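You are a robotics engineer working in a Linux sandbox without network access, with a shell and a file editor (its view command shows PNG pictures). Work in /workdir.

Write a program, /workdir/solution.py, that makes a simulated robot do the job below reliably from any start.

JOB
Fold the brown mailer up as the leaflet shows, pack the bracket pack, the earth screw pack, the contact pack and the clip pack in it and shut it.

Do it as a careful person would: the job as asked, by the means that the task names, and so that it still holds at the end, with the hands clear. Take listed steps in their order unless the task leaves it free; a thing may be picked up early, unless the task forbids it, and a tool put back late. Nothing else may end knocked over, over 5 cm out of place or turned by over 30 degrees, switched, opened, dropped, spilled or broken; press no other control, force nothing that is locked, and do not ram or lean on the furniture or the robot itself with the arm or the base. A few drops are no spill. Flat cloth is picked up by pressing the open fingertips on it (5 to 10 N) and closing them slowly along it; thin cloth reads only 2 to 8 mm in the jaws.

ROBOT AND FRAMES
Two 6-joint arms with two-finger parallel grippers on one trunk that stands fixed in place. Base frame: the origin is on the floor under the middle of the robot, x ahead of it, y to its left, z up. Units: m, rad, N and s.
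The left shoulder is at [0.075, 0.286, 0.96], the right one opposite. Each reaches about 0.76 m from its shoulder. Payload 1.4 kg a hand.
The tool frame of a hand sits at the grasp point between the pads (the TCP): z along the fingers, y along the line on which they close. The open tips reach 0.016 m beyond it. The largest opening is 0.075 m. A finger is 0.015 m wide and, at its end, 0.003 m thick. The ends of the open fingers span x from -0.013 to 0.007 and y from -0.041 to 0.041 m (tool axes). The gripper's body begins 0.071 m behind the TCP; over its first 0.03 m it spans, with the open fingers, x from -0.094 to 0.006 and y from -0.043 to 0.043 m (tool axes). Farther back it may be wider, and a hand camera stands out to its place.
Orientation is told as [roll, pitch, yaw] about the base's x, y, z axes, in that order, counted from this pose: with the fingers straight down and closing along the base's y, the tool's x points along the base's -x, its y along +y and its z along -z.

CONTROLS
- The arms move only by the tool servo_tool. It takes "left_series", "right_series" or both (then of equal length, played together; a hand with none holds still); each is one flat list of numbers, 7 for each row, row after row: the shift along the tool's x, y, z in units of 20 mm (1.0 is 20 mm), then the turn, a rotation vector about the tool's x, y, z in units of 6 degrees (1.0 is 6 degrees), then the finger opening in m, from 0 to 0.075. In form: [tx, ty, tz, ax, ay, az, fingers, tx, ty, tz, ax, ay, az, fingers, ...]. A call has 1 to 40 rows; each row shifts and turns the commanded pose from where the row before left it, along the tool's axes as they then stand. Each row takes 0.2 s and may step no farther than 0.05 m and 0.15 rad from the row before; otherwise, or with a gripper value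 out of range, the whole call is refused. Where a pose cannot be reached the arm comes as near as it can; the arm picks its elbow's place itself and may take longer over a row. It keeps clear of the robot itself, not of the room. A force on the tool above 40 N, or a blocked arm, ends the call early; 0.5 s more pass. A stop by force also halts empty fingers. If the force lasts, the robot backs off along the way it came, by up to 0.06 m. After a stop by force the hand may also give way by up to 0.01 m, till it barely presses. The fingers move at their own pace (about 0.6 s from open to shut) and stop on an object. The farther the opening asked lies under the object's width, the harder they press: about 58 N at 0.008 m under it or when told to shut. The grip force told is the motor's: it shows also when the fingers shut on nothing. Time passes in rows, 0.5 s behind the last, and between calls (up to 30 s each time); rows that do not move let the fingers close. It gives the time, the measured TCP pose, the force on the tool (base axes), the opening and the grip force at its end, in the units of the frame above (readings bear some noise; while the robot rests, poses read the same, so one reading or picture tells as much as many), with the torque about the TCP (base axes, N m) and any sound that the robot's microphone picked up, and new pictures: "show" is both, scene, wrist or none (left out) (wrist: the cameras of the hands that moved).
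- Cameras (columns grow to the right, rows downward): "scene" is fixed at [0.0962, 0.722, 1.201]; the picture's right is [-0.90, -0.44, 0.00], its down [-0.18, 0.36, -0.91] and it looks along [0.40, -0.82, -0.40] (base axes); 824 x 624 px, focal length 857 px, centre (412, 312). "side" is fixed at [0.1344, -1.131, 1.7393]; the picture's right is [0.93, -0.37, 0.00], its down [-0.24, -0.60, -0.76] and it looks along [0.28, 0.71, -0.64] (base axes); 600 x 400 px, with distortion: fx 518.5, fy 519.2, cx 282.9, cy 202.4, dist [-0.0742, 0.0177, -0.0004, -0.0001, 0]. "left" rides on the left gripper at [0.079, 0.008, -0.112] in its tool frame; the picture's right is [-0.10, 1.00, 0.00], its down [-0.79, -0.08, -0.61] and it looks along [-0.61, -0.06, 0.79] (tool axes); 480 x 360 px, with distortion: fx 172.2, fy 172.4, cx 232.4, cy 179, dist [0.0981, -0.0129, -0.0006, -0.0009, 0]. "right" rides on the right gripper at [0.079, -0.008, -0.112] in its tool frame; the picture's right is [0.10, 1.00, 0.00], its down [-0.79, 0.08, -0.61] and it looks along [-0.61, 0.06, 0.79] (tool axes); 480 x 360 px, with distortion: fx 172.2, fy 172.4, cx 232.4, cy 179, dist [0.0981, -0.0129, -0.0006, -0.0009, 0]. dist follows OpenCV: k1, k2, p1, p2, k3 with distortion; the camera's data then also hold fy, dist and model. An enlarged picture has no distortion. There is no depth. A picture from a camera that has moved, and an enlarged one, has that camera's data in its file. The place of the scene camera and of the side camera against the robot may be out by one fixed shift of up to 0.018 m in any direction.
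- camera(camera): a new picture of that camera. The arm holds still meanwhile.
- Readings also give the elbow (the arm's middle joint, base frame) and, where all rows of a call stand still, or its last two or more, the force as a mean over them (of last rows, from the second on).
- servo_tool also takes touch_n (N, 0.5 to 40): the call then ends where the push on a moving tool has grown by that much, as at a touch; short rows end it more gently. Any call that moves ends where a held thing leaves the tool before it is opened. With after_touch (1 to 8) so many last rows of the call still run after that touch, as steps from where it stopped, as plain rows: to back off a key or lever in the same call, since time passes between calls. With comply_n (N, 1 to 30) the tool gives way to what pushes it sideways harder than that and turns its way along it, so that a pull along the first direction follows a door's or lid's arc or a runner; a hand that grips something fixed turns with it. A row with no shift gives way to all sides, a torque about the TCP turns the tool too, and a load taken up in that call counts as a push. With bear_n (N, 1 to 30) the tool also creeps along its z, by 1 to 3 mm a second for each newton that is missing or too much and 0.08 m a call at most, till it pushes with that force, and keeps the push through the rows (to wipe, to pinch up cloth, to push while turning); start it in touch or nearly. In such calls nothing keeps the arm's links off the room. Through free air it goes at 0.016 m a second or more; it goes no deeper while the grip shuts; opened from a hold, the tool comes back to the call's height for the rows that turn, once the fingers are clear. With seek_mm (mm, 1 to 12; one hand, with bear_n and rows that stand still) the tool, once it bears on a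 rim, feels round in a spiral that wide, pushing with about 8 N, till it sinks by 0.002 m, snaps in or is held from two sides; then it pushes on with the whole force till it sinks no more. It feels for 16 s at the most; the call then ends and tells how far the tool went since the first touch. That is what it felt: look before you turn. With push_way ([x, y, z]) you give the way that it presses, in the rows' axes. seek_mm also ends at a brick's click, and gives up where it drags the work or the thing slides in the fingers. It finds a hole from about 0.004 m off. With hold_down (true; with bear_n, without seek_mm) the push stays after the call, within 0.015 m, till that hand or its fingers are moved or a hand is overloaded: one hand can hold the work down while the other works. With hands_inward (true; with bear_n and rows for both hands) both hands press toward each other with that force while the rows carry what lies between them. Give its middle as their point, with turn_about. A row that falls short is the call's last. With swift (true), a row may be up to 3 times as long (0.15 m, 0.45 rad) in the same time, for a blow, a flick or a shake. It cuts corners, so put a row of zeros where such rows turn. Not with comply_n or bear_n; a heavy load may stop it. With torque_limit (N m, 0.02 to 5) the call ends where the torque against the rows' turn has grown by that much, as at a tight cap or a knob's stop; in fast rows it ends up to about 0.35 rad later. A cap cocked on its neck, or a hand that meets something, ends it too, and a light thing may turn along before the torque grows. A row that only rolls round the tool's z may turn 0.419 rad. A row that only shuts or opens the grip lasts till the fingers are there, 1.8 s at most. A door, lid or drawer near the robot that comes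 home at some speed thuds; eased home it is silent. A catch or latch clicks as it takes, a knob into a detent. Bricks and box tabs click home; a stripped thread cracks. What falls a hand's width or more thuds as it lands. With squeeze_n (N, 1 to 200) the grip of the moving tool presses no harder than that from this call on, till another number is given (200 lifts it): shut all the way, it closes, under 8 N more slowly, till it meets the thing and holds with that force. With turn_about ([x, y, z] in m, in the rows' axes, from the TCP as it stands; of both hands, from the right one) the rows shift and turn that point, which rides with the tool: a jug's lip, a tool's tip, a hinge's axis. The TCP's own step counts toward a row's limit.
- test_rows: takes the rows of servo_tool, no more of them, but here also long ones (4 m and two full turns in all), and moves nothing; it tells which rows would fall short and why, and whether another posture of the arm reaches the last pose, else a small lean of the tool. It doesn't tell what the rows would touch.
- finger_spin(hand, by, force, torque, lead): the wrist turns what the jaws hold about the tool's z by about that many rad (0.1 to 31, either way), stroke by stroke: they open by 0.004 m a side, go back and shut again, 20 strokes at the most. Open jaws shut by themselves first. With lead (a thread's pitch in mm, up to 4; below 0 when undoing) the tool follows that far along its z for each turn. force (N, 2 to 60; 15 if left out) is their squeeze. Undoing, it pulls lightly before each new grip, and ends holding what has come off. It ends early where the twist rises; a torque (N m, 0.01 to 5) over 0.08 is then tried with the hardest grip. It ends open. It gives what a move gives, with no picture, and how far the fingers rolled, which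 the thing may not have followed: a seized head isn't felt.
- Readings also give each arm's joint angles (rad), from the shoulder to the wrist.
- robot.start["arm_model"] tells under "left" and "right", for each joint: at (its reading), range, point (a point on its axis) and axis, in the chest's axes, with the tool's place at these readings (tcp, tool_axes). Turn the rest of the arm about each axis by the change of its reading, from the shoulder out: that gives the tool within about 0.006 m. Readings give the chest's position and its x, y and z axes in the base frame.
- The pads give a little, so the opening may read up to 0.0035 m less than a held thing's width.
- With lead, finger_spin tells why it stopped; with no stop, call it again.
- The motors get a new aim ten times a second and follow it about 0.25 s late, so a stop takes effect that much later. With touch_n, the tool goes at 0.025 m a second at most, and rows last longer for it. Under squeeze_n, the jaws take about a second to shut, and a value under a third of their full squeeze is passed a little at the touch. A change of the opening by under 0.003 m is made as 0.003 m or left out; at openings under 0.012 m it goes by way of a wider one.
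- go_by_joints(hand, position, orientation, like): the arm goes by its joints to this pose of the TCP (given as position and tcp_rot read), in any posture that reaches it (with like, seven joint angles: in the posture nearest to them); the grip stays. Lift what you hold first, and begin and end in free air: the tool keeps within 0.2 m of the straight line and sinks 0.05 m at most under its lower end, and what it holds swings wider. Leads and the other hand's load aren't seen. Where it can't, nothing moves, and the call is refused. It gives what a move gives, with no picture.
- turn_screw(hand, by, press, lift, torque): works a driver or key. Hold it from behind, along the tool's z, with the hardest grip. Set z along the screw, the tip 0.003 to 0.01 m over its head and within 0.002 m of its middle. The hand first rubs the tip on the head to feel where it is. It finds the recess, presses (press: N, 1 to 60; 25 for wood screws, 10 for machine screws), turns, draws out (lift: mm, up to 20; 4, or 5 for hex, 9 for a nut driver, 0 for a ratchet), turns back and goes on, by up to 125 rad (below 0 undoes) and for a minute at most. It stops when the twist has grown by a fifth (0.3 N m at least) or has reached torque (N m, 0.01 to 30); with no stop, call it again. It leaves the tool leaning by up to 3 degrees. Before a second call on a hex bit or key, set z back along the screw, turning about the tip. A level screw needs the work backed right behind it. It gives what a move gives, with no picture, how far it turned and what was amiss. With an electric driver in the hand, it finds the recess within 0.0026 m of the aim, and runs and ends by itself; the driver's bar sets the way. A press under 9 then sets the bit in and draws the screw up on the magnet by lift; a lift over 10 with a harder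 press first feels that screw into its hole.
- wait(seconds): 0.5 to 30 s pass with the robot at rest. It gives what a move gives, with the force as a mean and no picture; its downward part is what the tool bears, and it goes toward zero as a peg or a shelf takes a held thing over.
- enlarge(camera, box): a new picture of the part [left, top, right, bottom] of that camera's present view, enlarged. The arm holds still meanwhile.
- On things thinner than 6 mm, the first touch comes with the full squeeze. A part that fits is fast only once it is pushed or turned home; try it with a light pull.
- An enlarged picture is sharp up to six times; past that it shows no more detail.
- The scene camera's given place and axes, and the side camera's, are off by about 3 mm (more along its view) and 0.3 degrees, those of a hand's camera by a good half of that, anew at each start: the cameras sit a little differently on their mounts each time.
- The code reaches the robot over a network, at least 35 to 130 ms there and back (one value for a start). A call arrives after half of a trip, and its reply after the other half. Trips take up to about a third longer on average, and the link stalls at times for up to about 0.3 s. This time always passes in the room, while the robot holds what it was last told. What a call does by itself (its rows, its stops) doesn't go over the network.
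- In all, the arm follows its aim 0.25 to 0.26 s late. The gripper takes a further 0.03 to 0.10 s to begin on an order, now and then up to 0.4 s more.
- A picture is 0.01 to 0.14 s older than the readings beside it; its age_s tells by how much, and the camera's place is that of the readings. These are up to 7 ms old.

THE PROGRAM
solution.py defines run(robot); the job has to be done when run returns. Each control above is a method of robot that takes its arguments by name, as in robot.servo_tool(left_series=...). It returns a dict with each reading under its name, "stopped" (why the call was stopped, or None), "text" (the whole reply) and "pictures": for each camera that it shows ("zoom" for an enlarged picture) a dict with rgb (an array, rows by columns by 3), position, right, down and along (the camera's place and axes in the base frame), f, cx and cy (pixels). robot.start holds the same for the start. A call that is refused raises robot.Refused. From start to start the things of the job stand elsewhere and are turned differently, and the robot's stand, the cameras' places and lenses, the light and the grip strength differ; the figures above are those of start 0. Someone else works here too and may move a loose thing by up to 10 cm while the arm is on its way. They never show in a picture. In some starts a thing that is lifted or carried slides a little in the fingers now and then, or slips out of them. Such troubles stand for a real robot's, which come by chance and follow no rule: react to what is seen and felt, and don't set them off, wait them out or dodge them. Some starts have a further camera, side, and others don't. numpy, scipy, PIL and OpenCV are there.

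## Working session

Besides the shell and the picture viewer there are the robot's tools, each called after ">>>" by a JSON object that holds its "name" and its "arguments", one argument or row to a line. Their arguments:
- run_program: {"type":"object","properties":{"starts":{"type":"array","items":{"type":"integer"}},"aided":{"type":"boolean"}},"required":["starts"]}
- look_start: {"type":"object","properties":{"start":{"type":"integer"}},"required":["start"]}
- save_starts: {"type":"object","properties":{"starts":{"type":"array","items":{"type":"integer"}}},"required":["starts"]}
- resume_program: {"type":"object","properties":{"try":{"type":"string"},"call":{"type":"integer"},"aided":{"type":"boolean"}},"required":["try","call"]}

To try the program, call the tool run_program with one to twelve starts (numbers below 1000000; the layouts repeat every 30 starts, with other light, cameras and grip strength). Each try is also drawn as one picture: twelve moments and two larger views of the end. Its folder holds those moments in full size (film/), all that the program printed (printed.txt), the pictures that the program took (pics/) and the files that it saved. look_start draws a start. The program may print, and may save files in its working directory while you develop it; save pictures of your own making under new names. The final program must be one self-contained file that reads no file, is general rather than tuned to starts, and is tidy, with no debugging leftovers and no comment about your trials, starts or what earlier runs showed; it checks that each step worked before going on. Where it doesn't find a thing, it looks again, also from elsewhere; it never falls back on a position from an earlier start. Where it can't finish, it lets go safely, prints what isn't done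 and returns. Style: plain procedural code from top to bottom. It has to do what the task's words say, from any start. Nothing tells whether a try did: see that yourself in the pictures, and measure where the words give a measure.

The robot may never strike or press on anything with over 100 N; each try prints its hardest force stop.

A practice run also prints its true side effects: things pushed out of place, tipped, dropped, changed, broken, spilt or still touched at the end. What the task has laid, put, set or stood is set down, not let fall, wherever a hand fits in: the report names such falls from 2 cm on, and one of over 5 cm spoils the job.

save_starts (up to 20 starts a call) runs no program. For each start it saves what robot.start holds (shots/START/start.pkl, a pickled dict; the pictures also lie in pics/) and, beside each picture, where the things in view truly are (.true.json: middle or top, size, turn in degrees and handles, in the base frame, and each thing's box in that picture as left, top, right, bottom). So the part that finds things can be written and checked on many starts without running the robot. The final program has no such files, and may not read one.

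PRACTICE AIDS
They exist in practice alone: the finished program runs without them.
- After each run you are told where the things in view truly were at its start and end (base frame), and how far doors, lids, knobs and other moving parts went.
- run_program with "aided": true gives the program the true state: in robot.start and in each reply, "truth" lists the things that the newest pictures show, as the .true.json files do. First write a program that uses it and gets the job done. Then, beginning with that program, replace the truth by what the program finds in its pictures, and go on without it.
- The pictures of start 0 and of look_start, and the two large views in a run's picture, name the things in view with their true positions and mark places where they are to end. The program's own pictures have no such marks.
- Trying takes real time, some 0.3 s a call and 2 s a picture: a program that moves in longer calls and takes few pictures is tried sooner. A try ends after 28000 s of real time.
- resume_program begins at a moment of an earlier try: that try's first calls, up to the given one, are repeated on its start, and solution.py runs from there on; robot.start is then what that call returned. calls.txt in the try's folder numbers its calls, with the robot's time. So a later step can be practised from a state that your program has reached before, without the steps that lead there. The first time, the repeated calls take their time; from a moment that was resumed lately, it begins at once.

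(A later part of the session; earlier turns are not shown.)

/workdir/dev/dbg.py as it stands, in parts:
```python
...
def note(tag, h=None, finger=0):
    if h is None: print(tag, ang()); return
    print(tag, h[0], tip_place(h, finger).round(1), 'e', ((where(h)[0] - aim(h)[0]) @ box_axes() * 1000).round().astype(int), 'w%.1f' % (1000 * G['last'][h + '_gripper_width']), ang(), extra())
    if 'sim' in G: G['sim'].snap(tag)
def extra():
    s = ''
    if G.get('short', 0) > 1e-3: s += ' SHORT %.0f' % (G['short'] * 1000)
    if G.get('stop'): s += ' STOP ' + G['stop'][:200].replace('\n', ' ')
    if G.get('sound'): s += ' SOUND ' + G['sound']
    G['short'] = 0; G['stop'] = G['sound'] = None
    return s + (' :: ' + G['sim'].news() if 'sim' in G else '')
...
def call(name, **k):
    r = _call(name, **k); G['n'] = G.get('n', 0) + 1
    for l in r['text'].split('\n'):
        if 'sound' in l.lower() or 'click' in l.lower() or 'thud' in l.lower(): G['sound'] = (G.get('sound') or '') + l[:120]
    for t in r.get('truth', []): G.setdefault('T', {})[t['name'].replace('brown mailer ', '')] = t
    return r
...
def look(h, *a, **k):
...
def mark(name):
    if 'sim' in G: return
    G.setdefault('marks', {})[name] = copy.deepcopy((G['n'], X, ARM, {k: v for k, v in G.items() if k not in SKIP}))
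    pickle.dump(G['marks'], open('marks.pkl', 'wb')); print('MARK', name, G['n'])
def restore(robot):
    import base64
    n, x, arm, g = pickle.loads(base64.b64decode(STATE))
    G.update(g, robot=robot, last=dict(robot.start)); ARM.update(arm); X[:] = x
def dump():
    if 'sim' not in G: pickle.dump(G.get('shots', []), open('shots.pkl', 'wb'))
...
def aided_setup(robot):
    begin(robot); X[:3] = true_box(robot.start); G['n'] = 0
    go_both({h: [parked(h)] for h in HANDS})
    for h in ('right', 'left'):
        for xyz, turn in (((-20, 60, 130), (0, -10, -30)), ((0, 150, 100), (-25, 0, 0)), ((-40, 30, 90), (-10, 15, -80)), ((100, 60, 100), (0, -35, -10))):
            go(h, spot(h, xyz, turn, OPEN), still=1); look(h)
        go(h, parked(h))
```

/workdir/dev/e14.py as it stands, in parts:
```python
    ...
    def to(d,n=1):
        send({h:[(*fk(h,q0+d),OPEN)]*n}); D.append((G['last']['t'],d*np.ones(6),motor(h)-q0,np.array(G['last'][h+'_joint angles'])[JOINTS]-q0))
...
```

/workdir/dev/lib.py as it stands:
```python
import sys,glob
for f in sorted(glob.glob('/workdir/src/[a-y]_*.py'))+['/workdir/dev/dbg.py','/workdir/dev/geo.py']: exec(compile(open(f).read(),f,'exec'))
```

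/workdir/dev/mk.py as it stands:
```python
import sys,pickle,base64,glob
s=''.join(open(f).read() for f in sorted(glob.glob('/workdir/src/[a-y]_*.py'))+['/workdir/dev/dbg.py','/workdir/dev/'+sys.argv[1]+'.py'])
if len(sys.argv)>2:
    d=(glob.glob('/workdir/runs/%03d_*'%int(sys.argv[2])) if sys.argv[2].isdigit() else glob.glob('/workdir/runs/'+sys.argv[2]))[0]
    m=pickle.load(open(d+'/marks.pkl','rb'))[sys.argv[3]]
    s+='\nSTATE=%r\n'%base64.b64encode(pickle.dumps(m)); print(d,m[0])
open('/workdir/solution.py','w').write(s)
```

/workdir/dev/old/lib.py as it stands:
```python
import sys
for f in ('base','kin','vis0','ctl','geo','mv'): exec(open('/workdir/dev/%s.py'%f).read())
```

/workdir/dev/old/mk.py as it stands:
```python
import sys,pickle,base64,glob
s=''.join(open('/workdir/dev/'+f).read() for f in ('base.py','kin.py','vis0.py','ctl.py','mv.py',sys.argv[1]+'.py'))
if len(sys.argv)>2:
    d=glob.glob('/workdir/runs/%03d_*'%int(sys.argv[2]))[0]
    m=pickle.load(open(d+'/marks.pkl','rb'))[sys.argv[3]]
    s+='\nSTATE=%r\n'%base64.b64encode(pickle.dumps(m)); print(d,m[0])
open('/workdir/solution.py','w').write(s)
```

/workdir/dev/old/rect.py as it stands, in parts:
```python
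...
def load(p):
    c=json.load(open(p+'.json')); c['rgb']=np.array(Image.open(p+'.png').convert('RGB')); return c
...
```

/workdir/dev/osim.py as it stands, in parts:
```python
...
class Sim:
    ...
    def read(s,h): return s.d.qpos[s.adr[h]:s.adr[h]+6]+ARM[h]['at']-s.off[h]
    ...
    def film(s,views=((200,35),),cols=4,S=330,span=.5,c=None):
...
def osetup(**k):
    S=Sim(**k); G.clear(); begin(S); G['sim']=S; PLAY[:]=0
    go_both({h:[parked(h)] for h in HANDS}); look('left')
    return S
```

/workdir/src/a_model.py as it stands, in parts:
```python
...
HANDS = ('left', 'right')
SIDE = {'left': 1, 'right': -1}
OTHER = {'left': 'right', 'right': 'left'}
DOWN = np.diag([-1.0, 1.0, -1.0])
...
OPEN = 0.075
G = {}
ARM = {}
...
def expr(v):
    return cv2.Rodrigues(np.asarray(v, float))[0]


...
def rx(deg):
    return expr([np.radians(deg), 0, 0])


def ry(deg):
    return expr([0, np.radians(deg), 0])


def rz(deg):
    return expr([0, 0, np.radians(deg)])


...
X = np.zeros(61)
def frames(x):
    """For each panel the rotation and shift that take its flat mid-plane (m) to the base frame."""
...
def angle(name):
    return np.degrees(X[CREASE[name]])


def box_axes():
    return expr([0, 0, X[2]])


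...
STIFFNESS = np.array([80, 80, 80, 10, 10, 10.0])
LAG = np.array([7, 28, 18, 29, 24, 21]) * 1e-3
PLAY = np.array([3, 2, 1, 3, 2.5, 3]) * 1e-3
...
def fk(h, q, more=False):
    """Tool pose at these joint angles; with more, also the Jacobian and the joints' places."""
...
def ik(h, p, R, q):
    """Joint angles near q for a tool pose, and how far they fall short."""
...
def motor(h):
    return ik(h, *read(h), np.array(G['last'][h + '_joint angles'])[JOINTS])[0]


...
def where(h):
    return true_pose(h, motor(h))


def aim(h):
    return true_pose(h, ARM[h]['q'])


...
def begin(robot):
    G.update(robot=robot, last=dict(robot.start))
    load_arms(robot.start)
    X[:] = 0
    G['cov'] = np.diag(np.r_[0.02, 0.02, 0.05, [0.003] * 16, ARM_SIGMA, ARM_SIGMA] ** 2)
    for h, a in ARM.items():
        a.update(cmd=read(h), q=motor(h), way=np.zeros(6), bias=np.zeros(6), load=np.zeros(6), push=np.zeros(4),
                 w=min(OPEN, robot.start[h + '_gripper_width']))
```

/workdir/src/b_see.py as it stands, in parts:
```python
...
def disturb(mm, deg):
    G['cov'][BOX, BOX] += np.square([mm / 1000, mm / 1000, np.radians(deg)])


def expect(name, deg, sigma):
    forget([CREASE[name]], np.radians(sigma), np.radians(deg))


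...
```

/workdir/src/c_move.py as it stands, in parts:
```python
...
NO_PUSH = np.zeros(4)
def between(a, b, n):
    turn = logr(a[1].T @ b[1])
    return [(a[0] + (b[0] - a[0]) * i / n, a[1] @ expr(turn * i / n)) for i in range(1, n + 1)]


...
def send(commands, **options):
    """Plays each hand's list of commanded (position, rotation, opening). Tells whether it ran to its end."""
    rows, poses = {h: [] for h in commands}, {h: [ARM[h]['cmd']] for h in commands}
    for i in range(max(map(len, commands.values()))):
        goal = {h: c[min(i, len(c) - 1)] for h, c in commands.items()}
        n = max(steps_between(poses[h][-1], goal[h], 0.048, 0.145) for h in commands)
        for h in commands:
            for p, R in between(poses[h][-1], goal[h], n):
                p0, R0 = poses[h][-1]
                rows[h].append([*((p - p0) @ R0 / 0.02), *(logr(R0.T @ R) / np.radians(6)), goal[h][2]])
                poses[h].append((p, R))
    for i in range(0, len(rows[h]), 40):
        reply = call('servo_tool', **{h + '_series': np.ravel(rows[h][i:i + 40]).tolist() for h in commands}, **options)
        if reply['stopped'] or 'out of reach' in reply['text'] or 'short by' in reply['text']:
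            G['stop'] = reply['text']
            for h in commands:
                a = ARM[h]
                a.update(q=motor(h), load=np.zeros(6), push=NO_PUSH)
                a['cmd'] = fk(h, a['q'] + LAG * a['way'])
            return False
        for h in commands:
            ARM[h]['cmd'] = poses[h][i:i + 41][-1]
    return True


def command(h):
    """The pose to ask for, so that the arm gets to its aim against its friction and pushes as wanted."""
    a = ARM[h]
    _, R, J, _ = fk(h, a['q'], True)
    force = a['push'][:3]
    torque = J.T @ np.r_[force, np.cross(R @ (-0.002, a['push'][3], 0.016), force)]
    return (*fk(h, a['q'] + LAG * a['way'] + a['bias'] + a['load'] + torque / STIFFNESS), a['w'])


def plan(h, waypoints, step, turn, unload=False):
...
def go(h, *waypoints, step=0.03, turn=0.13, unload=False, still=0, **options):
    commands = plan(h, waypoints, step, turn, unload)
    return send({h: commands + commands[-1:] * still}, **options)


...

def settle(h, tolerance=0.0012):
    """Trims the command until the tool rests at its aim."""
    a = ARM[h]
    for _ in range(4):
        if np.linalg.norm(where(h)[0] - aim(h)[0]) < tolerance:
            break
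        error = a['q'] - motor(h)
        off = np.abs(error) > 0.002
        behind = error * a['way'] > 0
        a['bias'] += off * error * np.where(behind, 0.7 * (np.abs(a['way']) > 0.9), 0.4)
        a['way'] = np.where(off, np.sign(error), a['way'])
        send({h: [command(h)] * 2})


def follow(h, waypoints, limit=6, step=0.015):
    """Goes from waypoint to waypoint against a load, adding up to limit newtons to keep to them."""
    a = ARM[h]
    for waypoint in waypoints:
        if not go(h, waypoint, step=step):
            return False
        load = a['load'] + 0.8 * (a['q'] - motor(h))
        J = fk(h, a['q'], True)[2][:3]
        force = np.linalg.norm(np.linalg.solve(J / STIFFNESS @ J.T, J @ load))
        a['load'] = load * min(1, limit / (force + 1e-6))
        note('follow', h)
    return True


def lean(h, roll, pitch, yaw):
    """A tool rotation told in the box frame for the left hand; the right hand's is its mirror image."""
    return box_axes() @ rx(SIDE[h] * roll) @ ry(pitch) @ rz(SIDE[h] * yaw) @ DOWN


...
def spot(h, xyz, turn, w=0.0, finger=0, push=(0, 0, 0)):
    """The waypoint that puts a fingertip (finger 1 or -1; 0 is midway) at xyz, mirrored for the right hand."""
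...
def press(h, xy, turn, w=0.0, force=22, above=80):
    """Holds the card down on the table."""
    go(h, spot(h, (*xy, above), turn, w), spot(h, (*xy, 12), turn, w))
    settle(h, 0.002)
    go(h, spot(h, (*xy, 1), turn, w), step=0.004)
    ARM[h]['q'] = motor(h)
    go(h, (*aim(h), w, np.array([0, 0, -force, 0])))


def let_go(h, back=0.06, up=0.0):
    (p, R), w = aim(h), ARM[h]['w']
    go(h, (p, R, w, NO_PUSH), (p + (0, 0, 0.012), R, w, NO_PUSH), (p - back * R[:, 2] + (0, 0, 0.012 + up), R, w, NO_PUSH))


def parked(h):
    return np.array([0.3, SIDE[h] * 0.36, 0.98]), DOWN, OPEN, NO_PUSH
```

```bash
cd /workdir; python - <<'E'
s=open('src/c_move.py').read()
s=s.replace("a['cmd'] = fk(h, a['q'] + LAG * a['way'])","a['cmd'] = fk(h, a['q'] + a['lag'] * a['way'] + a['bias'])")
s=s.replace("a['q'] + LAG * a['way'] + a['bias'] + a['load']","a['q'] + a['lag'] * a['way'] + a['bias'] + a['load']")
i=s.index('def settle'); j=s.index('def follow')
s=s[:i]+'''def learn(h):
    """Learns from where the tool has come to rest, in free air, how far each joint trails its command."""
    a = ARM[h]
    error = np.clip(a['q'] - motor(h), -0.015, 0.015) * (np.abs(a['way']) > 0.9)
    a['bias'] = np.clip(a['bias'] + 0.3 * error, -0.025, 0.025)
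    a['lag'] = np.clip(a['lag'] + 0.3 * error * a['way'], 0.3 * LAG, 1.7 * LAG)


def reach(h, *waypoints, step=0.03, tolerance=1.0):
    """Goes through free air and eases in at the last waypoint, to within tolerance (m) if it can."""
    a = ARM[h]
    commands = plan(h, waypoints, step, 0.13)
    before = commands[-2] if len(commands) > 1 else a['cmd']
    ease = between(before, commands[-1], 10)
    if not send({h: commands[:-1] + [(*ease[i], a['w']) for i in (5, 8, 9, 9)]}):
        return False
    learn(h)
    for _ in range(4):
        if np.linalg.norm(where(h)[0] - aim(h)[0]) < tolerance:
            break
        error = a['q'] - motor(h)
        a['way'] = np.where(np.abs(error) > 0.003, np.sign(error), a['way'])
        send({h: [command(h)] * 2})
        learn(h)
    return True


'''+s[j:]
s=s.replace('''    go(h, spot(h, (*xy, above), turn, w), spot(h, (*xy, 12), turn, w))
    settle(h, 0.002)
''','''    reach(h, spot(h, (*xy, above), turn, w), spot(h, (*xy, 14), turn, w), tolerance=0.003)
''')
open('src/c_move.py','w').write(s)
s=open('src/a_model.py').read()
s=s.replace("LAG = np.array([7, 28, 18, 29, 24, 21])","LAG = np.array([8, 27, 16, 24, 21, 15])").replace("bias=np.zeros(6), load","bias=np.zeros(6), lag=LAG, load")
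open('src/a_model.py','w').write(s)
s=open('dev/dbg.py').read()
s=s.replace("go(h, spot(h, xyz, turn, OPEN), still=1); look(h)","reach(h, spot(h, xyz, turn, OPEN)); look(h)")
s=s.replace("ARM.update(arm); X[:] = x","ARM.update(arm); X[:] = x\n    for a in ARM.values(): a.setdefault('lag', LAG)")
s=s.replace("""G['stop'][:200].replace('\\n', ' ')""","""' '.join(l for l in G['stop'].split('\\n') if not l.startswith(('left_', 'right_', 't:', 'chest', 'truth')))[:150]""")
open('dev/dbg.py','w').write(s)
E
cat > src/d_fold.py <<'E'


# ---------------------------------------------------------------- folding

def opening(h):
    return min(OPEN, G['last'][h + '_gripper_width'])


def cos(deg):
    return np.cos(np.radians(deg))


def sin(deg):
    return np.sin(np.radians(deg))


def pinch_fold(h, start, crease, outward, turn, outer, most, goal, length=63.0):
    """One fingertip holds the card down inside a crease while the other finger, beyond the flap's edge, folds it over.

    The flap stands at start degrees; crease is a point on its crease and outward the way it pointed when flat. The hand
    rolls by most degrees and closes until the flap sticks or gets to goal degrees. Gives the angle that it got to."""
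    gap = min(45, 70 - length * cos(start) - 1.5 * sin(start))
    first = np.interp(start, (0, 10, 40), (-3, -1, 3))
    axis = np.cross(box_axes() @ (outward[0], SIDE[h] * outward[1], 0), (0, 0, 1))

    def rolled(deg, z, w, force=0, asked=None):
        anchor = np.subtract(crease, np.multiply(outward, gap + 1.5))
        p, R, _, push = spot(h, (*anchor, z), expr(axis * np.radians(deg)) @ lean(h, *turn), w, -outer, (0, 0, -force))
        return p, R, w if asked is None else asked, push * (1, 1, 1, 0.7 if deg < -2 else 1)

    def width(fold, deg):
        radius = length if fold - deg < 90 else gap * sin(deg) / sin(fold - deg)
        return (gap * cos(deg) + radius * cos(fold - deg) + 1.5) / 1000

    height = length * sin(start)
    reach(h, rolled(first, height + 60, OPEN), rolled(first, height + 22, OPEN))
    look(h)
    reach(h, rolled(first, height + 11, OPEN), step=0.01, tolerance=0.002)
    note('above', h, -outer)
    go(h, rolled(first, 3, OPEN), step=0.008 if height > 10 else 0.003)
    go(h, rolled(first, 3, OPEN, 16))
    note('down', h, -outer)
    flat = start < 8
    go(h, rolled(first, 3, 0.072, 20, 0.045 if flat else 0.06), still=5, squeeze_n=16 if flat else 11)
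    note('squeeze', h, -outer)
    deg, least = first, max(0.006, width(goal, most))
    for _ in range(14):
        w, was = opening(h), deg
        if w < least + 0.002 or (start < 15 and w < 0.05):
            break
        deg = min(most, deg + 9)
        ran = go(h, rolled(deg, 3, w - 0.002, 22, max(least, w - 0.008)), turn=0.05, step=0.006)
        note('%.0f' % deg, h, -outer)
        if not ran or (was == most and opening(h) > w - 0.0025):
            break
    w = opening(h)
    call('wait', seconds=3)
    folds = np.arange(deg, 175)
    got = folds[np.argmin([abs(width(fold, deg) - w) for fold in folds])] if deg > 10 and w < 0.05 else deg + 8
    go(h, rolled(deg, 3, w, 12), *[rolled(deg, 3, v, 10) for v in np.arange(w + 0.005, OPEN, 0.005)], rolled(deg, 3, OPEN, 10),
       squeeze_n=200)
    note('open', h, -outer)
    p, R, _, _ = rolled(deg * 0.6, 3, OPEN)
    go(h, rolled(deg * 0.6, 3, OPEN, 10), (p, R, OPEN, NO_PUSH), (p - 0.08 * R[:, 2], R, OPEN, NO_PUSH))
    reach(h, rolled(5, 90, OPEN))
    note('done', h, -outer)
    return got


def fold_front_wall(h='left'):
    for _ in range(10):
        start = angle('front wall')
        if start > 79:
            return True
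        got = pinch_fold(h, start, (-61.5, 65), (-1, 0), (-22, 0, -90), -1, 40 if start > 40 else 44, 141)
        expect('front wall', max(start, 0.57 * (got - 9)), 12)
        for name in ('left front ear', 'right front ear'):
            expect(name, 0, 1 + 4 * (got > 125))
        disturb(3, 1)
        look(h)
    return False


def arc(hinge, sign, deg, radius, out):
    """The x and z of a point out mm behind a flap that stands at deg on a crease across x."""
    return hinge + sign * (radius * cos(deg) + out * sin(deg)), 1.5 + radius * sin(deg) - out * cos(deg)


def fold_back_wall(h='left', push=4.5):
    o = OTHER[h]

    def at(deg, y, out, roll, force=(0, 0, 0), w=0.06):
        x, z = arc(61.5, 1, deg, 200, out)
        R = box_axes() @ ry(-deg) @ rx(SIDE[h] * roll) @ ry(np.interp(deg, (0, 90, 150), (-40, 35, 20))) @ DOWN
        return spot(h, (x, y, z), R, w, 1, force)

    def normal(deg, force):
        return np.array([-force * sin(deg), 0, force * cos(deg)])

    reach(o, spot(o, (0, 35, 110), (-35, 0, -90), 0.045))
    look(o)
    press(o, (0, 35), (-35, 0, -90), 0.045, force=26, above=110)
    note('hold', o)
    reach(h, spot(h, (100, 200, 150), (-10, -40, 0), 0.06), at(0, 96, -50, -8))
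    look(h)
    reach(h, at(0, 96, -8, -8), tolerance=0.002)
    go(h, at(0, 96, 1.5, -8), at(0, 96, 1.5, -8, (0, 0, -2)), step=0.004)
    note('down', h, 1)
    go(h, at(0, 88.5, 1.5, -8, (0, -push / 2, -2)), at(0, 88.5, 1.5, -8, (0, -push, 0)), step=0.003)
    note('push', h, 1)

    def up(deg, force):
        return at(deg, 88.5, 1.5, -8, normal(deg, force) + (0, -push, 0))

    for deg in (3, 10, 20, 32):
        go(h, up(deg, 1.2), step=0.008)
        note(deg, h, 1)
    go(h, up(16, 0.3), at(14, 100, 1.5, -8), at(10, 112, 10, -25), at(6, 105, 17, -40))
    note('rest', h, 1)

    def behind(deg):
        return at(deg, 62, np.interp(deg, (6, 10, 90, 130), (17, 25, 22, 4)), np.interp(deg, (6, 30, 80, 150), (-40, -48, -55, -115)),
                  normal(deg, 1.0), np.interp(deg, (60, 110), (0.06, 0.03)))

    go(h, at(6, 75, 17, -40), behind(12), step=0.008)
    note('under', h, 1)
    for deg in (25, 45, 65, 85):
        go(h, behind(deg), step=0.015)
        note(deg, h, 1)
    go(h, behind(65), behind(45))
    mark('b1')
    let_go(o, 0.1)
    turn = (-30, 0, -90)
    go(o, spot(o, (10, 190, 130), turn, 0.06))
    note('free', h, 1)
    press(o, (10, 190), turn, 0.06, force=22, above=130)
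    note('hold', o)
    follow(h, [behind(deg) for deg in (55, 75, 92, 108, 120, 130, 138, 143)], limit=2, step=0.025)
    call('wait', seconds=5)
    go(h, *[behind(deg) for deg in range(135, 59, -15)], step=0.025, unload=True)
    go(h, at(60, 180, 22, -55), spot(h, (0, 250, 150), turn))
    note('done', h)
    let_go(o, 0.1)
E
cat > /tmp/t.py <<'E'
exec(open('/workdir/dev/lib.py').read()); exec(open('/workdir/dev/osim.py').read())
S=osetup(box=(.40,.02,0),mu=float(sys.argv[1]),folds={'front wall':83})
fold_back_wall()
S.frames=S.frames[1::2]
S.film(((200,25),),4,400,.7)
E
python /tmp/t.py .6
```

```text
hold r [-0.2 34.4  6.2] e [0 0 0] w45.0 fwa=83 | 400 20 0 a0 t0  :: r.f+1.0>base:17 r.f-1.0>base:14
down l [261.   95.8   4. ] e [0 0 1] w60.0 fwa=83 | 400 20 0 a0 t0  :: l.f+1.0>table:6 r.f+1.0>base:19 r.f-1.0>base:14
push l [261.   88.6   4. ] e [0 0 1] w60.3 fwa=83 | 400 20 0 a-0 t0  :: l.f+1.0>table:6 l.f+1.0>tf:4 r.f+1.0>base:19 r.f-1.0>base:12
3 l [261.1  87.6  16.7] e [ 0 -1  3] w60.3 bwa=2 fwa=83 li=2 | 400 20 0 a-0 t0  :: l.f+1.0>table:1 l.f+1.0>tf:4 r.f+1.0>base:20 r.f-1.0>base:12
10 l [258.9  86.7  39.1] e [ 0 -2  1] w60.3 bwa=7 fwa=83 li=5 | 400 20 0 a-0 t0  :: l.f+1.0>tf:4 r.f+1.0>base:20 r.f-1.0>base:12
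20 l [250.1  86.   72.2] e [ 0 -3  1] w60.3 bwa=15 fwa=83 li=7 | 401 20 0 a-1 t0  :: l.f+1.0>tf:4 r.f+1.0>base:20 r.f-1.0>base:12
32 l [232.   85.3 109.8] e [ 0 -3  1] w60.3 bwa=28 fwa=83 li=6 | 401 20 0 a-1 t0  :: l.f+1.0>tf:4 r.f+1.0>base:20 r.f-1.0>base:12
rest l [261.9 105.6   7.8] e [ 0  1 -1] w60.0 bwa=8 fwa=83 | 401 20 0 a-1 t0  :: l.f+1.0>tf:5 r.f+1.0>base:20 r.f-1.0>base:13
under l [267.9  72.4  24. ] e [ 6 10  2] w60.1 bwa=12 fwa=83 | 401 20 0 a-1 t0  :: l.f+1.1>llw:2 l.f+1.1>lid:3 r.f+1.0>base:19 r.f-1.0>base:12
25 l [253.8  66.4  64.4] e [ 1  4 -3] w60.1 bwa=22 fwa=83 li=4 | 401 20 0 a-1 t0  :: l.f+1.1>llw:0 l.f+1.1>lid:3 r.f+1.0>base:19 r.f-1.0>base:13
45 l [217.9  68.  121.8] e [-1  5 -8] w60.1 bwa=39 fwa=83 li=6 | 401 20 0 a-1 t0  :: l.f+1.1>lid:4 l.f+1.1>tf:2 r.f+1.0>base:19 r.f-1.0>base:13
65 l [165.8  68.8 169.1] e [-1  6 -7] w57.1 bwa=59 fwa=83 li=6 | 401 20 0 a-1 t0  :: l.f+1.1>tf:3 r.f+1.0>base:19 r.f-1.0>base:13
85 l [106.1  70.1 196.7] e [ 5  7 -6] w45.2 bwa=77 fwa=83 li=6 tfl=2 | 401 20 0 a-1 t0  :: l.f+1.1>tf:3 r.f+1.0>base:19 r.f-1.0>base:14 r.l3.2>tf:3
free l [220.6  63.9 131. ] e [1 2 1] w60.0 bwa=42 fwa=83 | 398 19 2 a-1 t1  :: l.f+1.1>tf:3 r.f+1.0>base:19 r.f-1.0>base:13 r.l3.2>tf:2
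hold r [ 10.1 190.6   5.3] e [0 0 0] w60.0 bwa=43 fwa=83 | 398 19 1 a-1 t0  :: l.f+1.1>tf:1 r.f+1.0>riw:20 r.f-1.0>riw:18
follow l [174.7  41.3 172.1] e [ 0 -1  2] w60.0 bwa=51 fwa=83 li=2 | 398 18 5 a-1 t2  :: l.f+1.1>tf:1 r.f+1.0>riw:20 r.f-1.0>riw:18
follow l [114.6  47.8 196.8] e [ 1  1 -1] w51.1 bwa=67 fwa=83 li=4 rowa=2 | 397 18 7 a-1 t3  :: l.f+1.0>tf:1 l.f+1.1>tf:1 r.f+1.0>riw:19 r.f-1.0>riw:18
follow l [ 57.4  53.7 203.8] e [ 2  1 -1] w40.9 bwa=82 fwa=83 li=7 riwa=2 rlwi=-4 rowa=2 | 396 18 8 a-0 t3  :: l.f+1.0>tf:2 l.f+1.1>tf:1 r.f+1.0>riw:18 r.f-1.0>riw:18 r.f-1.2>rlw:1
follow l [ -4.5  60.  192.4] e [-1  1 -2] w31.3 bwa=100 fwa=83 li=6 rlwi=-7 | 393 18 3 a0 t1  :: l.f+1.0>tf:2 l.f+1.1>tf:2 r.f+1.0>riw:23 r.f-1.0>riw:17 r.f-1.2>rlw:4
follow l [-46.2  61.8 175.1] e [-1  0  1] w30.1 bwa=112 fwa=83 li=6 rlwi=-7 | 392 18 0 a1 t0  :: l.f+1.0>tf:1 l.f+1.1>tf:1 r.f+1.0>riw:20 r.f-1.0>riw:12
follow l [-77.3  62.6 151.1] e [-1 -2  1] w30.1 bwa=123 fwa=83 li=5 rlwi=-7 | 392 18 0 a1 t0  :: l.f+1.0>tf:2 l.f+1.1>tf:1 r.f+1.0>riw:19 r.f-1.0>riw:13
follow l [-95.7  65.4 130.3] e [-1 -1  1] w30.1 bwa=131 fwa=83 li=6 rlwi=-7 | 391 18 0 a1 t0  :: l.f+1.0>tf:1 r.f+1.0>riw:19 r.f-1.0>riw:13
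follow l [-105.3   67.   115.9] e [0 0 0] w30.1 bwa=136 fwa=83 li=6 rlwi=-7 | 391 18 0 a1 t0  :: l.f+1.0>tf:2 r.f+1.0>riw:20 r.f-1.0>riw:14
done l [ -0.1 249.8 152.1] e [0 0 0] w0.0 bwa=66 fwa=83 rlwi=-7 | 388 18 0 a2 t0  :: l.f+1.0>tf:2 l.f+1.1>tf:1 l.f-1.0>tf:0 r.f+1.0>riw:21 r.f-1.0>riw:20
```

View /tmp/l.png

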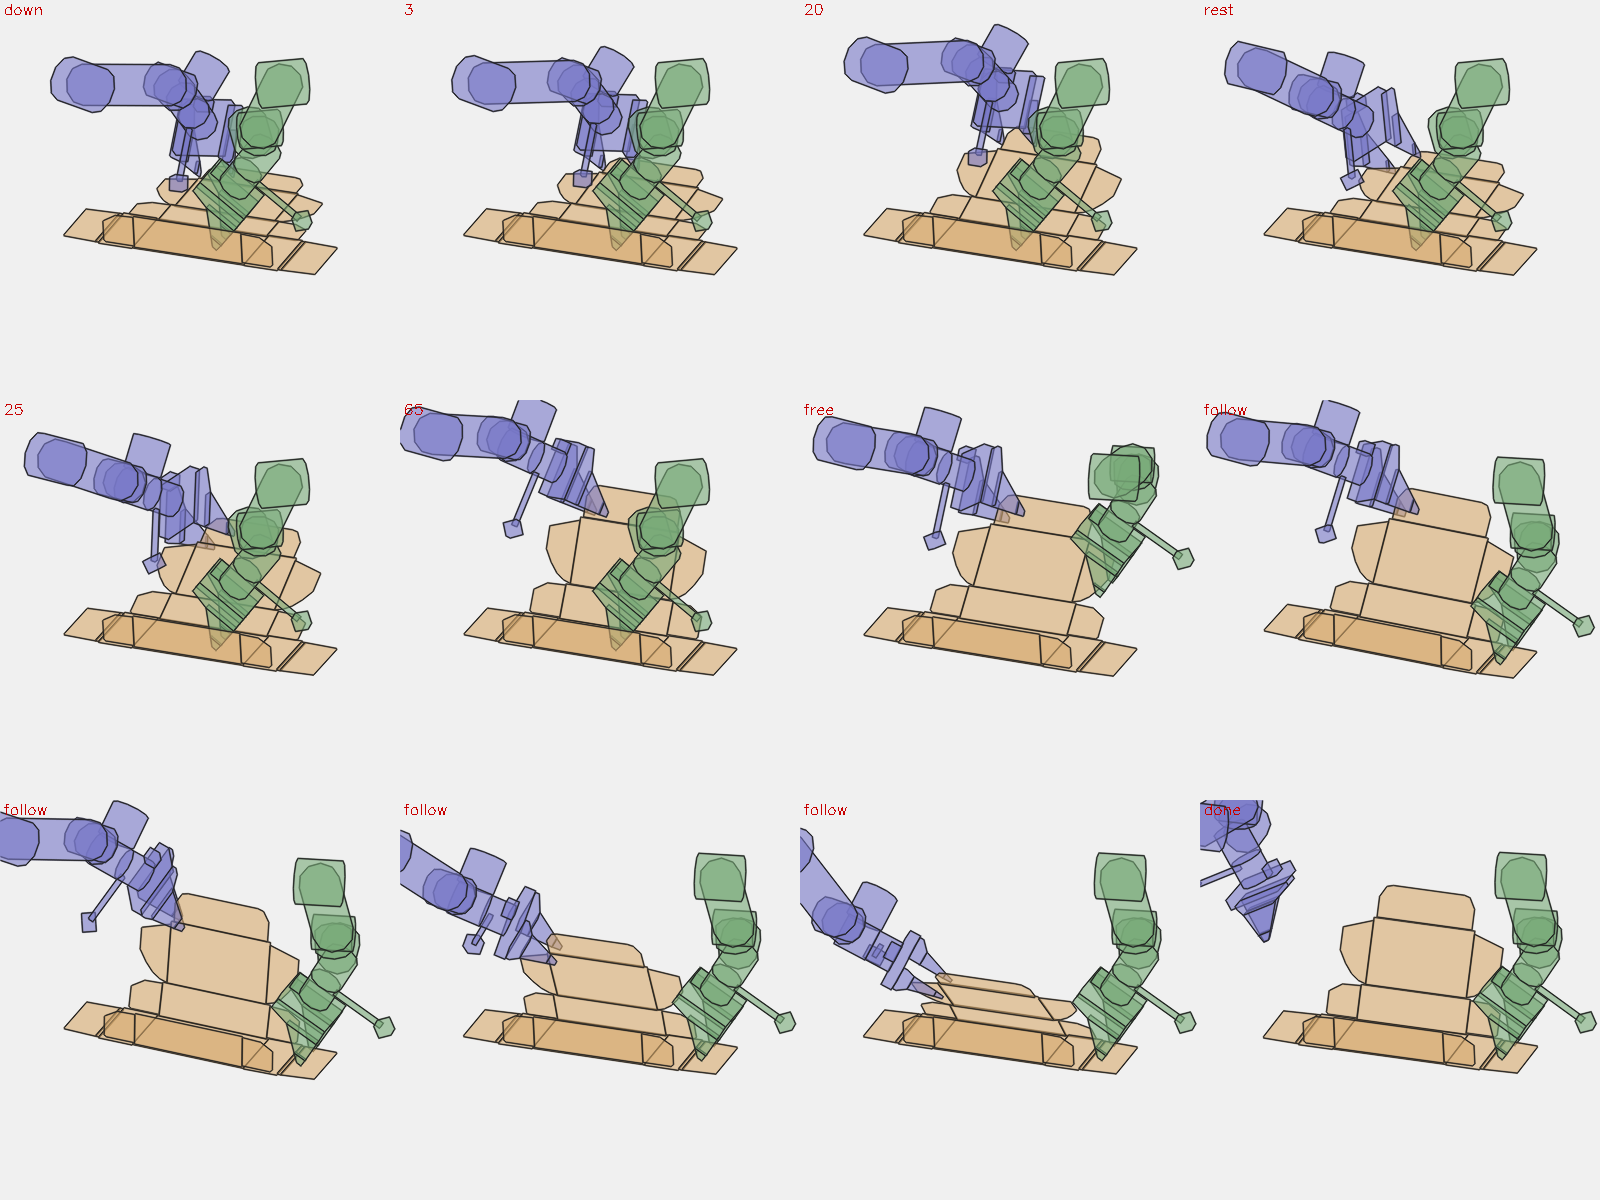

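```bash
cd /workdir; python - <<'E'
s=open('src/d_fold.py').read()
s=s.replace("for deg in (25, 45, 65, 85):","for deg in (25, 45, 62, 76):").replace("go(h, behind(65), behind(45))","go(h, behind(60), behind(42))")
s=s.replace("""    turn = (-30, 0, -90)
    go(o, spot(o, (10, 190, 130), turn, 0.06))
    note('free', h, 1)
    press(o, (10, 190), turn, 0.06, force=22, above=130)""","""    turn = (-22, -10, 0)
    go(o, spot(o, (20, 200, 130), turn))
    note('free', h, 1)
    press(o, (20, 200), turn, force=22, above=130)""").replace("120, 130, 138, 143)","120, 130, 140, 146, 150)").replace("spot(h, (0, 250, 150), turn))","spot(h, (0, 250, 170), (-30, 0, -60), OPEN))")
open('src/d_fold.py','w').write(s)
E
python /tmp/t.py .6 | tail -16
cat > dev/e15.py <<'E'
def run(robot):
    restore(robot); G['min']=1.5
    go(  'left', parked('left'))
    fold_back_wall('left'); 
    expect('back wall',75,10); expect('lid',0,3); disturb(5,2)
    for h in HANDS:
        reach(h,spot(h,(-60,200,150),(-25,-25,-30),OPEN)); look(h)
    mark('back'); dump()
E
cd dev; python mk.py e15 25 f4
```

```text
25 l [253.8  66.4  64.4] e [ 1  4 -3] w60.1 bwa=22 fwa=83 li=4 | 401 20 0 a-1 t0  :: l.f+1.1>llw:0 l.f+1.1>lid:3 r.f+1.0>base:19 r.f-1.0>base:13
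45 l [217.9  68.  121.8] e [-1  5 -8] w60.1 bwa=39 fwa=83 li=6 | 401 20 0 a-1 t0  :: l.f+1.1>lid:4 l.f+1.1>tf:2 r.f+1.0>base:19 r.f-1.0>base:13
62 l [174.2  68.5 163.7] e [-1  6 -7] w58.9 bwa=56 fwa=83 li=6 | 401 20 0 a-1 t0  :: l.f+1.1>tf:4 r.f+1.0>base:19 r.f-1.0>base:13
76 l [130.5  67.7 186.9] e [-1  5 -6] w50.5 bwa=71 fwa=83 li=6 | 401 20 0 a-1 t0  :: l.f+1.1>tf:4 r.f+1.0>base:19 r.f-1.0>base:13
free l [228.4  65.  122.4] e [2 3 1] w60.0 bwa=38 fwa=83 | 398 19 2 a-1 t1  :: l.f+1.1>tf:2 r.f+1.0>base:19 r.f-1.0>base:13
hold r [ 20.1 201.    4.1] e [ 0 -1 -1] w0.0 bwa=39 fwa=83 | 399 18 1 a-1 t0  :: l.f+1.1>tf:1 r.f-1.0>riw:36
follow l [176.   42.3 172.6] e [1 0 3] w60.1 bwa=48 fwa=83 li=2 rowa=2 | 399 18 8 a-1 t4  :: l.f+1.0>tf:2 l.f+1.1>tf:1 r.f-1.0>riw:36
follow l [117.3  49.6 198.5] e [3 3 0] w51.1 bwa=63 fwa=83 li=5 riwa=2 rowa=2 | 396 17 13 a-0 t5  :: l.f+1.0>tf:2 r.f-1.0>riw:36
follow l [ 49.3  53.1 197.5] e [-6  0 -7] w40.8 bwa=28 fwa=83 | 394 16 0 a-0 t0  :: l.f+1.0>lid:4 l.f+1.0>tf:6 r.f-1.0>riw:37
follow l [ -8.2  56.  193.8] e [-5 -3 -1] w31.2 bwa=28 fwa=83 | 394 15 0 a-0 t0  :: r.f-1.0>riw:35
follow l [-46.   62.4 173.7] e [-1  1 -1] w30.0 bwa=28 fwa=83 | 394 14 1 a-0 t0  :: r.f-1.0>riw:34
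follow l [-77.   64.2 149.7] e [ 0  0 -1] w30.0 bwa=28 fwa=83 | 394 14 1 a-0 t0  :: r.f-1.0>riw:34
follow l [-99.8  66.5 124.2] e [0 0 0] w30.0 bwa=28 fwa=83 | 394 13 1 a-0 t0  :: r.f-1.0>riw:34
follow l [-109.7   68.9  106.1] e [ 1  1 -1] w30.0 bwa=28 fwa=83 | 394 12 0 a-0 t0  :: r.f-1.0>riw:38
follow l [-116.7   69.3   94.4] e [0 0 0] w30.0 bwa=28 fwa=83 | 394 11 0 a-0 t0  :: r.f-1.0>riw:39
done l [  0.3 250.7 172.2] e [0 1 0] w75.0 bwa=28 fwa=83 | 394 4 0 a-0 t0  :: r.f-1.0>riw:39 WARN {'l.l5.0/slab': 11}
/workdir/runs/025_start20 130
```

>>> {"name": "resume_program", "arguments": {
  "try": "025_start20",
  "call": 130,
  "aided": true
}}

```text
start 20: the program ran to its end; ended at 278 s after 51 calls; force stops 2, the hardest at 49 N; side effects: none; picture: runs/027_start20/film.png
truly, at the start (base frame, m): brown mailer middle [0.391, 0.021, 0.741], turned -93.0 degrees; bracket pack middle [0.426, 0.355, 0.752], turned -137.0 degrees; brown mailer inside top [0.395, 0.021, 0.743], turned -93.0 degrees; earth screw pack middle [0.582, 0.207, 0.749], turned -159.0 degrees; contact pack middle [0.422, -0.367, 0.75], turned -88.0 degrees; clip pack middle [0.504, -0.269, 0.749], turned 121.0 degrees; brown mailer left front ear middle [0.306, 0.153, 0.741], turned to -0.0 degrees (shut 90.0, open 0.0); brown mailer front wall middle [0.298, 0.026, 0.741], turned to 0.0 degrees (shut 90.0, open 0.0); brown mailer left outer wall middle [0.398, 0.156, 0.741], turned to 0.0 degrees (shut 90.0, open 0.0); brown mailer right front ear middle [0.293, -0.101, 0.741], turned to -0.0 degrees (shut 90.0, open 0.0); brown mailer left wall top middle [0.399, 0.191, 0.741], turned to 0.0 degrees (shut 90.0, open 0.0); brown mailer right outer wall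 middle [0.384, -0.113, 0.741], turned to 0.0 degrees (shut 90.0, open 0.0); brown mailer right wall top middle [0.383, -0.148, 0.741], turned to 0.0 degrees (shut 90.0, open 0.0); brown mailer left inner wall middle [0.401, 0.225, 0.741], turned to 0.0 degrees (shut 90.0, open 0.0); brown mailer right inner wall middle [0.381, -0.182, 0.741], turned to 0.0 degrees (shut 90.0, open 0.0); brown mailer left back ear middle [0.489, 0.144, 0.741], turned to 0.0 degrees (shut 90.0, open 0.0)
truly, at the end (base frame, m): brown mailer middle [0.405, 0.024, 0.742], turned -93.0 degrees; bracket pack middle [0.426, 0.355, 0.752], turned -137.0 degrees; brown mailer inside top [0.409, 0.023, 0.743], turned -93.0 degrees; earth screw pack middle [0.582, 0.207, 0.749], turned -159.0 degrees; contact pack middle [0.422, -0.367, 0.75], turned -88.0 degrees; clip pack middle [0.504, -0.269, 0.749], turned 121.0 degrees; brown mailer right front ear middle [0.331, -0.1, 0.771], turned to -4.2 degrees (shut 90.0, open 0.0); brown mailer left front ear middle [0.345, 0.155, 0.771], turned to -4.2 degrees (shut 90.0, open 0.0); brown mailer right inner wall middle [0.393, -0.18, 0.741], turned to 0.1 degrees (shut 90.0, open 0.0); brown mailer right wall top middle [0.395, -0.146, 0.742], turned to -0.1 degrees (shut 90.0, open 0.0); brown mailer left inner wall middle [0.417, 0.228, 0.742], turned to -0.0 degrees (shut 90.0, open 0.0); brown mailer right outer wall middle [0.397, -0.111, 0.742], turned to -0.0 degrees (shut 90.0, open 0.0); brown mailer left wall top middle [0.415, 0.193, 0.742], turned to -0.0 degrees (shut 90.0, open 0.0); brown mailer left outer wall middle [0.413, 0.158, 0.742], turned to 0.0 degrees (shut 90.0, open 0.0); brown mailer front wall middle [0.34, 0.027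, 0.773], turned to 82.9 degrees (shut 90.0, open 0.0); brown mailer right back ear middle [0.489, -0.109, 0.742], turned to 0.1 degrees (shut 90.0, open 0.0)
truly, parts that move: brown mailer left front ear turns from 90 (shut) to 0 (open) degrees: -0 at the start, -20.7 to 0.1 on the way, -4.2 at the end; brown mailer front wall turns from 90 (shut) to 0 (open) degrees: 0 at the start, -0.3 to 144.1 on the way, 82.9 at the end; brown mailer left outer wall turns from 90 (shut) to 0 (open) degrees: 0 at the start, 0 to 0.1 on the way, 0 at the end; brown mailer right front ear turns from 90 (shut) to 0 (open) degrees: -0 at the start, -20.7 to -0 on the way, -4.2 at the end; brown mailer left wall top turns from 90 (shut) to 0 (open) degrees: 0 at the start, 0 to 0 on the way, -0 at the end; brown mailer right outer wall turns from 90 (shut) to 0 (open) degrees: 0 at the start, 0 to 0.1 on the way, -0 at the end; brown mailer right wall top turns from 90 (shut) to 0 (open) degrees: 0 at the start, -0.1 to 0 on the way, -0.1 at the end; brown mailer left inner wall turns from 90 (shut) to 0 (open) degrees: 0 at the start, 0 to 0 on the way, -0 at the end
 look#0 r True 0.88 moved [-4.4 -0.2 -0.9] fwa=82/83 lfea=-0/-4 rfea=0/-4
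hold r [-4.3 42.8 -1.2] e [ -6  -7 -10] w45.0 fwa=83 lfea=-4 rfea=-4 | 404 24 0 a-2 t0 
 look#1 l True 0.96 moved [-2.1 -1.2 -1.3] fwa=82/83 rfea=0/-4
down l [265.7  96.1   5.6] e [4 0 3] w59.7 fwa=83 rfea=-4 | 404 24 0 a-2 t0 
push l [264.3  85.2   7.2] e [ 2 -3  4] w60.2 fwa=83 rfea=-4 | 404 24 0 a-2 t0 
3 l [265.3  82.9  15.7] e [ 4 -6  3] w60.2 fwa=83 rfea=-4 | 404 24 0 a-3 t0 
10 l [259.2  33.8  52.2] e [ -4 -51  16] w59.8 fwa=83 rfea=-4 | 405 23 0 a-3 t0 
20 l [247.8  37.7  82.7] e [ -6 -48  13] w59.8 fwa=83 rfea=-4 | 405 23 0 a-3 t0 
32 l [231.7  45.7 119.9] e [ -3 -40  12] w59.8 fwa=83 rfea=-4 | 405 23 0 a-3 t0 
rest l [266.1 106.6  10.3] e [4 2 2] w59.8 fwa=83 rfea=-4 | 405 24 0 a-3 t0 
under l [259.9  52.3  19. ] e [-3 -9 -3] w59.8 fwa=83 rfea=-4 | 405 24 0 a-3 t0 
25 l [257.5  55.9  72.2] e [ 4 -5  5] w59.8 fwa=83 rfea=-4 | 405 24 0 a-3 t0 
45 l [221.   56.6 135.4] e [ 1 -4  6] w59.8 fwa=83 rfea=-4 | 405 24 0 a-3 t0 
62 l [172.5  53.8 174.2] e [-4 -7  4] w59.8 fwa=83 lfea=-4 rfea=-4 | 405 24 0 a-3 t0 
76 l [127.2  59.5 192.8] e [-5 -2  0] w50.8 fwa=83 lfea=-4 rfea=-4 | 405 24 0 a-3 t0 
MARK b1 158
free l [226.5  61.2 121.9] e [1 0 1] w59.8 rfea=-4 | 405 24 0 a-3 t0 
hold r [ 18.2 204.    0.3] e [-2 -3 -3] w0.0 rfea=-4 | 405 24 1 a-3 t0 
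follow l [171.9  33.  181.7] e [-3 -9 12] w59.8 rfea=-4 | 405 24 1 a-3 t0 
follow l [112.8  49.9 193.5] e [-1  4 -5] w50.8 fwa=83 rfea=-4 | 405 24 1 a-3 t0 
follow l [ 53.7  60.8 196.4] e [-2  8 -8] w40.8 fwa=83 lfea=-4 rfea=-4 | 405 24 1 a-3 t0 
follow l [ -8.6  63.6 188.9] e [-5  5 -6] w30.8 fwa=83 lfea=-4 rfea=-4 | 405 24 1 a-3 t0 
follow l [-49.8  68.7 168.4] e [-4  7 -6] w30.8 fwa=83 lfea=-4 rfea=-4 | 405 24 1 a-3 t0 
follow l [-80.3  71.6 145.4] e [-3  7 -5] w30.8 fwa=83 lfea=-4 rfea=-4 | 405 24 1 a-3 t0 
follow l [-99.2  75.6 113.5] e [  1   9 -11] w30.8 fwa=83 lfea=-4 rfea=-4 | 405 24 1 a-3 t0 
follow l [-112.7   75.9   98.8] e [-2  8 -8] w30.8 fwa=83 lfea=-4 rfea=-4 | 405 24 1 a-3 t0 
done l [ -2.2 248.5 185.4] e [-3 -2 13] w74.7 lfea=-4 rfea=-4 | 405 24 1 a-3 t0  SHORT 1 STOP left hand out of reach, approached as far as the arm can: row 1 (row 1: joint 6 at its end (1 is at the shoulder); short by 0.012 m and 0.07 rad) left
 look#2 l True 0.64 moved [-3.7 -3.3  1.4] fwa=82/83 bwa=74/? lfea=-0/-4 rfea=0/-4
 look#3 r True 0.61 moved [-0.3  0.4  2.1] fwa=82/83 bwa=74/? lfea=-0/-4 rfea=0/-4
MARK back 181
```

```bash
cd /workdir; cat > /tmp/r.py <<'E'
exec(open('/workdir/dev/lib.py').read())
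st=pickle.load(open('/workdir/shots/20/start.pkl','rb'))
class Rb: start=st
begin(Rb)
h='left'; lo,hi=ARM[h]['range'].T; lo=lo.copy(); lo[2]=.35
def pose(deg,psi,r=155):
    x,z=arc(61.5,1,deg,r,0)
    return spot(h,(x,78,z),box_axes()@ry(-deg)@rz(psi)@rx(-90)@DOWN,0)
for box in ((.39,0,0),(.39,-.06,0),(.39,0,15),(.39,-.04,20),(.39,0,30),(.42,0,30)):
  X[:3]=box[0],box[1],np.radians(box[2])
  for psi in (-15,0,15):
    for q0 in ([0,.6,1.2,0,.3,0],):
      q=np.array(q0); out=[]; worst=9; E=0
      for deg in range(25,147,5):
        p,R,_,_=pose(deg,psi); q,e=ik(h,p,R,q); E=max(E,e); worst=min(worst,(q-lo).min(),(hi-q).min()); out.append(q.round(2))
      print(box,psi,'e%.3f m%.2f'%(E,worst),out[0],out[13],out[-1])
E
python /tmp/r.py
```

```text
(0.39, 0, 0) -15 e0.096 m0.00 [ 0.1   1.57  0.36  1.41  0.15 -0.94] [ 0.15  0.51  1.88  0.26  0.3  -1.05] [ 0.29  0.77  2.94 -1.54  0.53 -1.24]
(0.39, 0, 0) 0 e0.171 m0.00 [ 0.07  1.56  0.81 -0.8   0.07  1.13] [ 0.1   0.71  2.14 -1.28  0.1  -0.  ] [ 0.17  0.97  2.84 -1.54  0.17 -0.97]
(0.39, 0, 0) 15 e0.611 m0.00 [ 0.07  1.55  1.07 -1.4   0.32  1.48] [ 0.09  1.16  2.08 -1.54  0.28  1.23] [0.13 1.46 1.7  1.54 0.17 1.11]
(0.39, -0.06, 0) -15 e0.450 m-0.32 [0.19 1.69 0.22 0.61 0.07 0.19] [ 0.28  2.06  0.03  1.54  0.36 -0.78] [ 0.52  2.06  0.03  1.54  0.73 -1.1 ]
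(0.39, -0.06, 0) 0 e0.166 m0.00 [ 0.17  1.61  0.7  -0.74  0.17  1.13] [ 0.25  0.73  2.09 -1.25  0.25 -0.  ] [ 0.41  0.95  2.78 -1.54  0.41 -0.96]
(0.39, -0.06, 0) 15 e0.408 m0.00 [ 0.18  1.55  1.04 -1.28  0.43  1.39] [ 0.24  1.08  2.06 -1.54  0.35  0.81] [ 0.34  1.07  2.91 -1.54  0.19 -0.11]
(0.39, 0, 15) -15 e0.213 m0.00 [-0.01  1.54  0.46  1.04  0.11 -0.32] [ 0.15  0.29  2.34 -0.47  0.49 -0.53] [ 0.65  0.92  3.05 -1.54  1.13 -1.05]
(0.39, 0, 15) 0 e0.299 m0.00 [-0.03  1.29  1.47 -1.19  0.24  1.13] [ 0.1   0.58  2.46 -1.47  0.37 -0.  ] [ 0.42  1.13  3.05 -1.54  0.68 -0.96]
(0.39, 0, 15) 15 e0.398 m0.00 [-0.01  1.34  1.63 -1.54  0.5   1.35] [ 0.09  0.91  2.58 -1.54  0.43  0.61] [ 0.28  1.25  3.05 -1.54  0.36 -0.57]
(0.39, -0.04, 20) -15 e0.187 m0.00 [ 0.03  1.18  1.35 -0.31  0.18  0.5 ] [ 0.29  0.27  2.42 -0.71  0.68 -0.33] [ 0.93  0.8   3.05 -1.54  1.5  -0.99]
(0.39, -0.04, 20) 0 e0.299 m0.00 [ 0.03  1.23  1.64 -1.3   0.38  1.13] [ 0.25  0.56  2.52 -1.51  0.6  -0.  ] [ 0.72  1.05  3.05 -1.54  1.07 -0.96]
(0.39, -0.04, 20) 15 e0.389 m0.00 [ 0.06  1.29  1.79 -1.54  0.65  1.29] [ 0.23  0.85  2.67 -1.54  0.63  0.37] [ 0.55  1.23  3.05 -1.54  0.69 -0.8 ]
(0.39, 0, 30) -15 e0.193 m0.00 [-0.11  1.04  1.73 -0.63  0.21  0.59] [ 0.22  0.13  2.64 -0.82  0.78 -0.27] [ 1.06  0.86  3.05 -1.54  1.79 -0.94]
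(0.39, 0, 30) 0 e0.372 m0.00 [-0.11  1.15  1.93 -1.51  0.41  1.13] [ 0.17  0.49  2.74 -1.54  0.7  -0.  ] [ 0.83  1.28  3.05 -1.54  1.36 -0.96]
(0.39, 0, 30) 15 e0.575 m0.00 [-0.07  1.23  2.09 -1.54  0.7   1.28] [ 0.16  0.76  3.04 -1.54  0.72  0.31] [-0.31  1.81  3.05 -1.54  0.03 -1.7 ]
(0.42, 0, 30) -15 e0.184 m0.00 [-0.1   1.11  1.56 -0.55  0.21  0.61] [ 0.2   0.22  2.52 -0.78  0.76 -0.28] [ 0.92  0.8   3.05 -1.54  1.66 -0.96]
(0.42, 0, 30) 0 e0.314 m0.00 [-0.1   1.19  1.78 -1.4   0.42  1.13] [ 0.16  0.53  2.61 -1.54  0.68 -0.  ] [ 0.72  1.09  3.05 -1.54  1.24 -0.96]
(0.42, 0, 30) 15 e0.420 m0.00 [-0.07  1.25  1.93 -1.54  0.7   1.28] [ 0.14  0.81  2.82 -1.54  0.71  0.32] [ 0.52  1.33  3.05 -1.54  0.84 -0.85]
```

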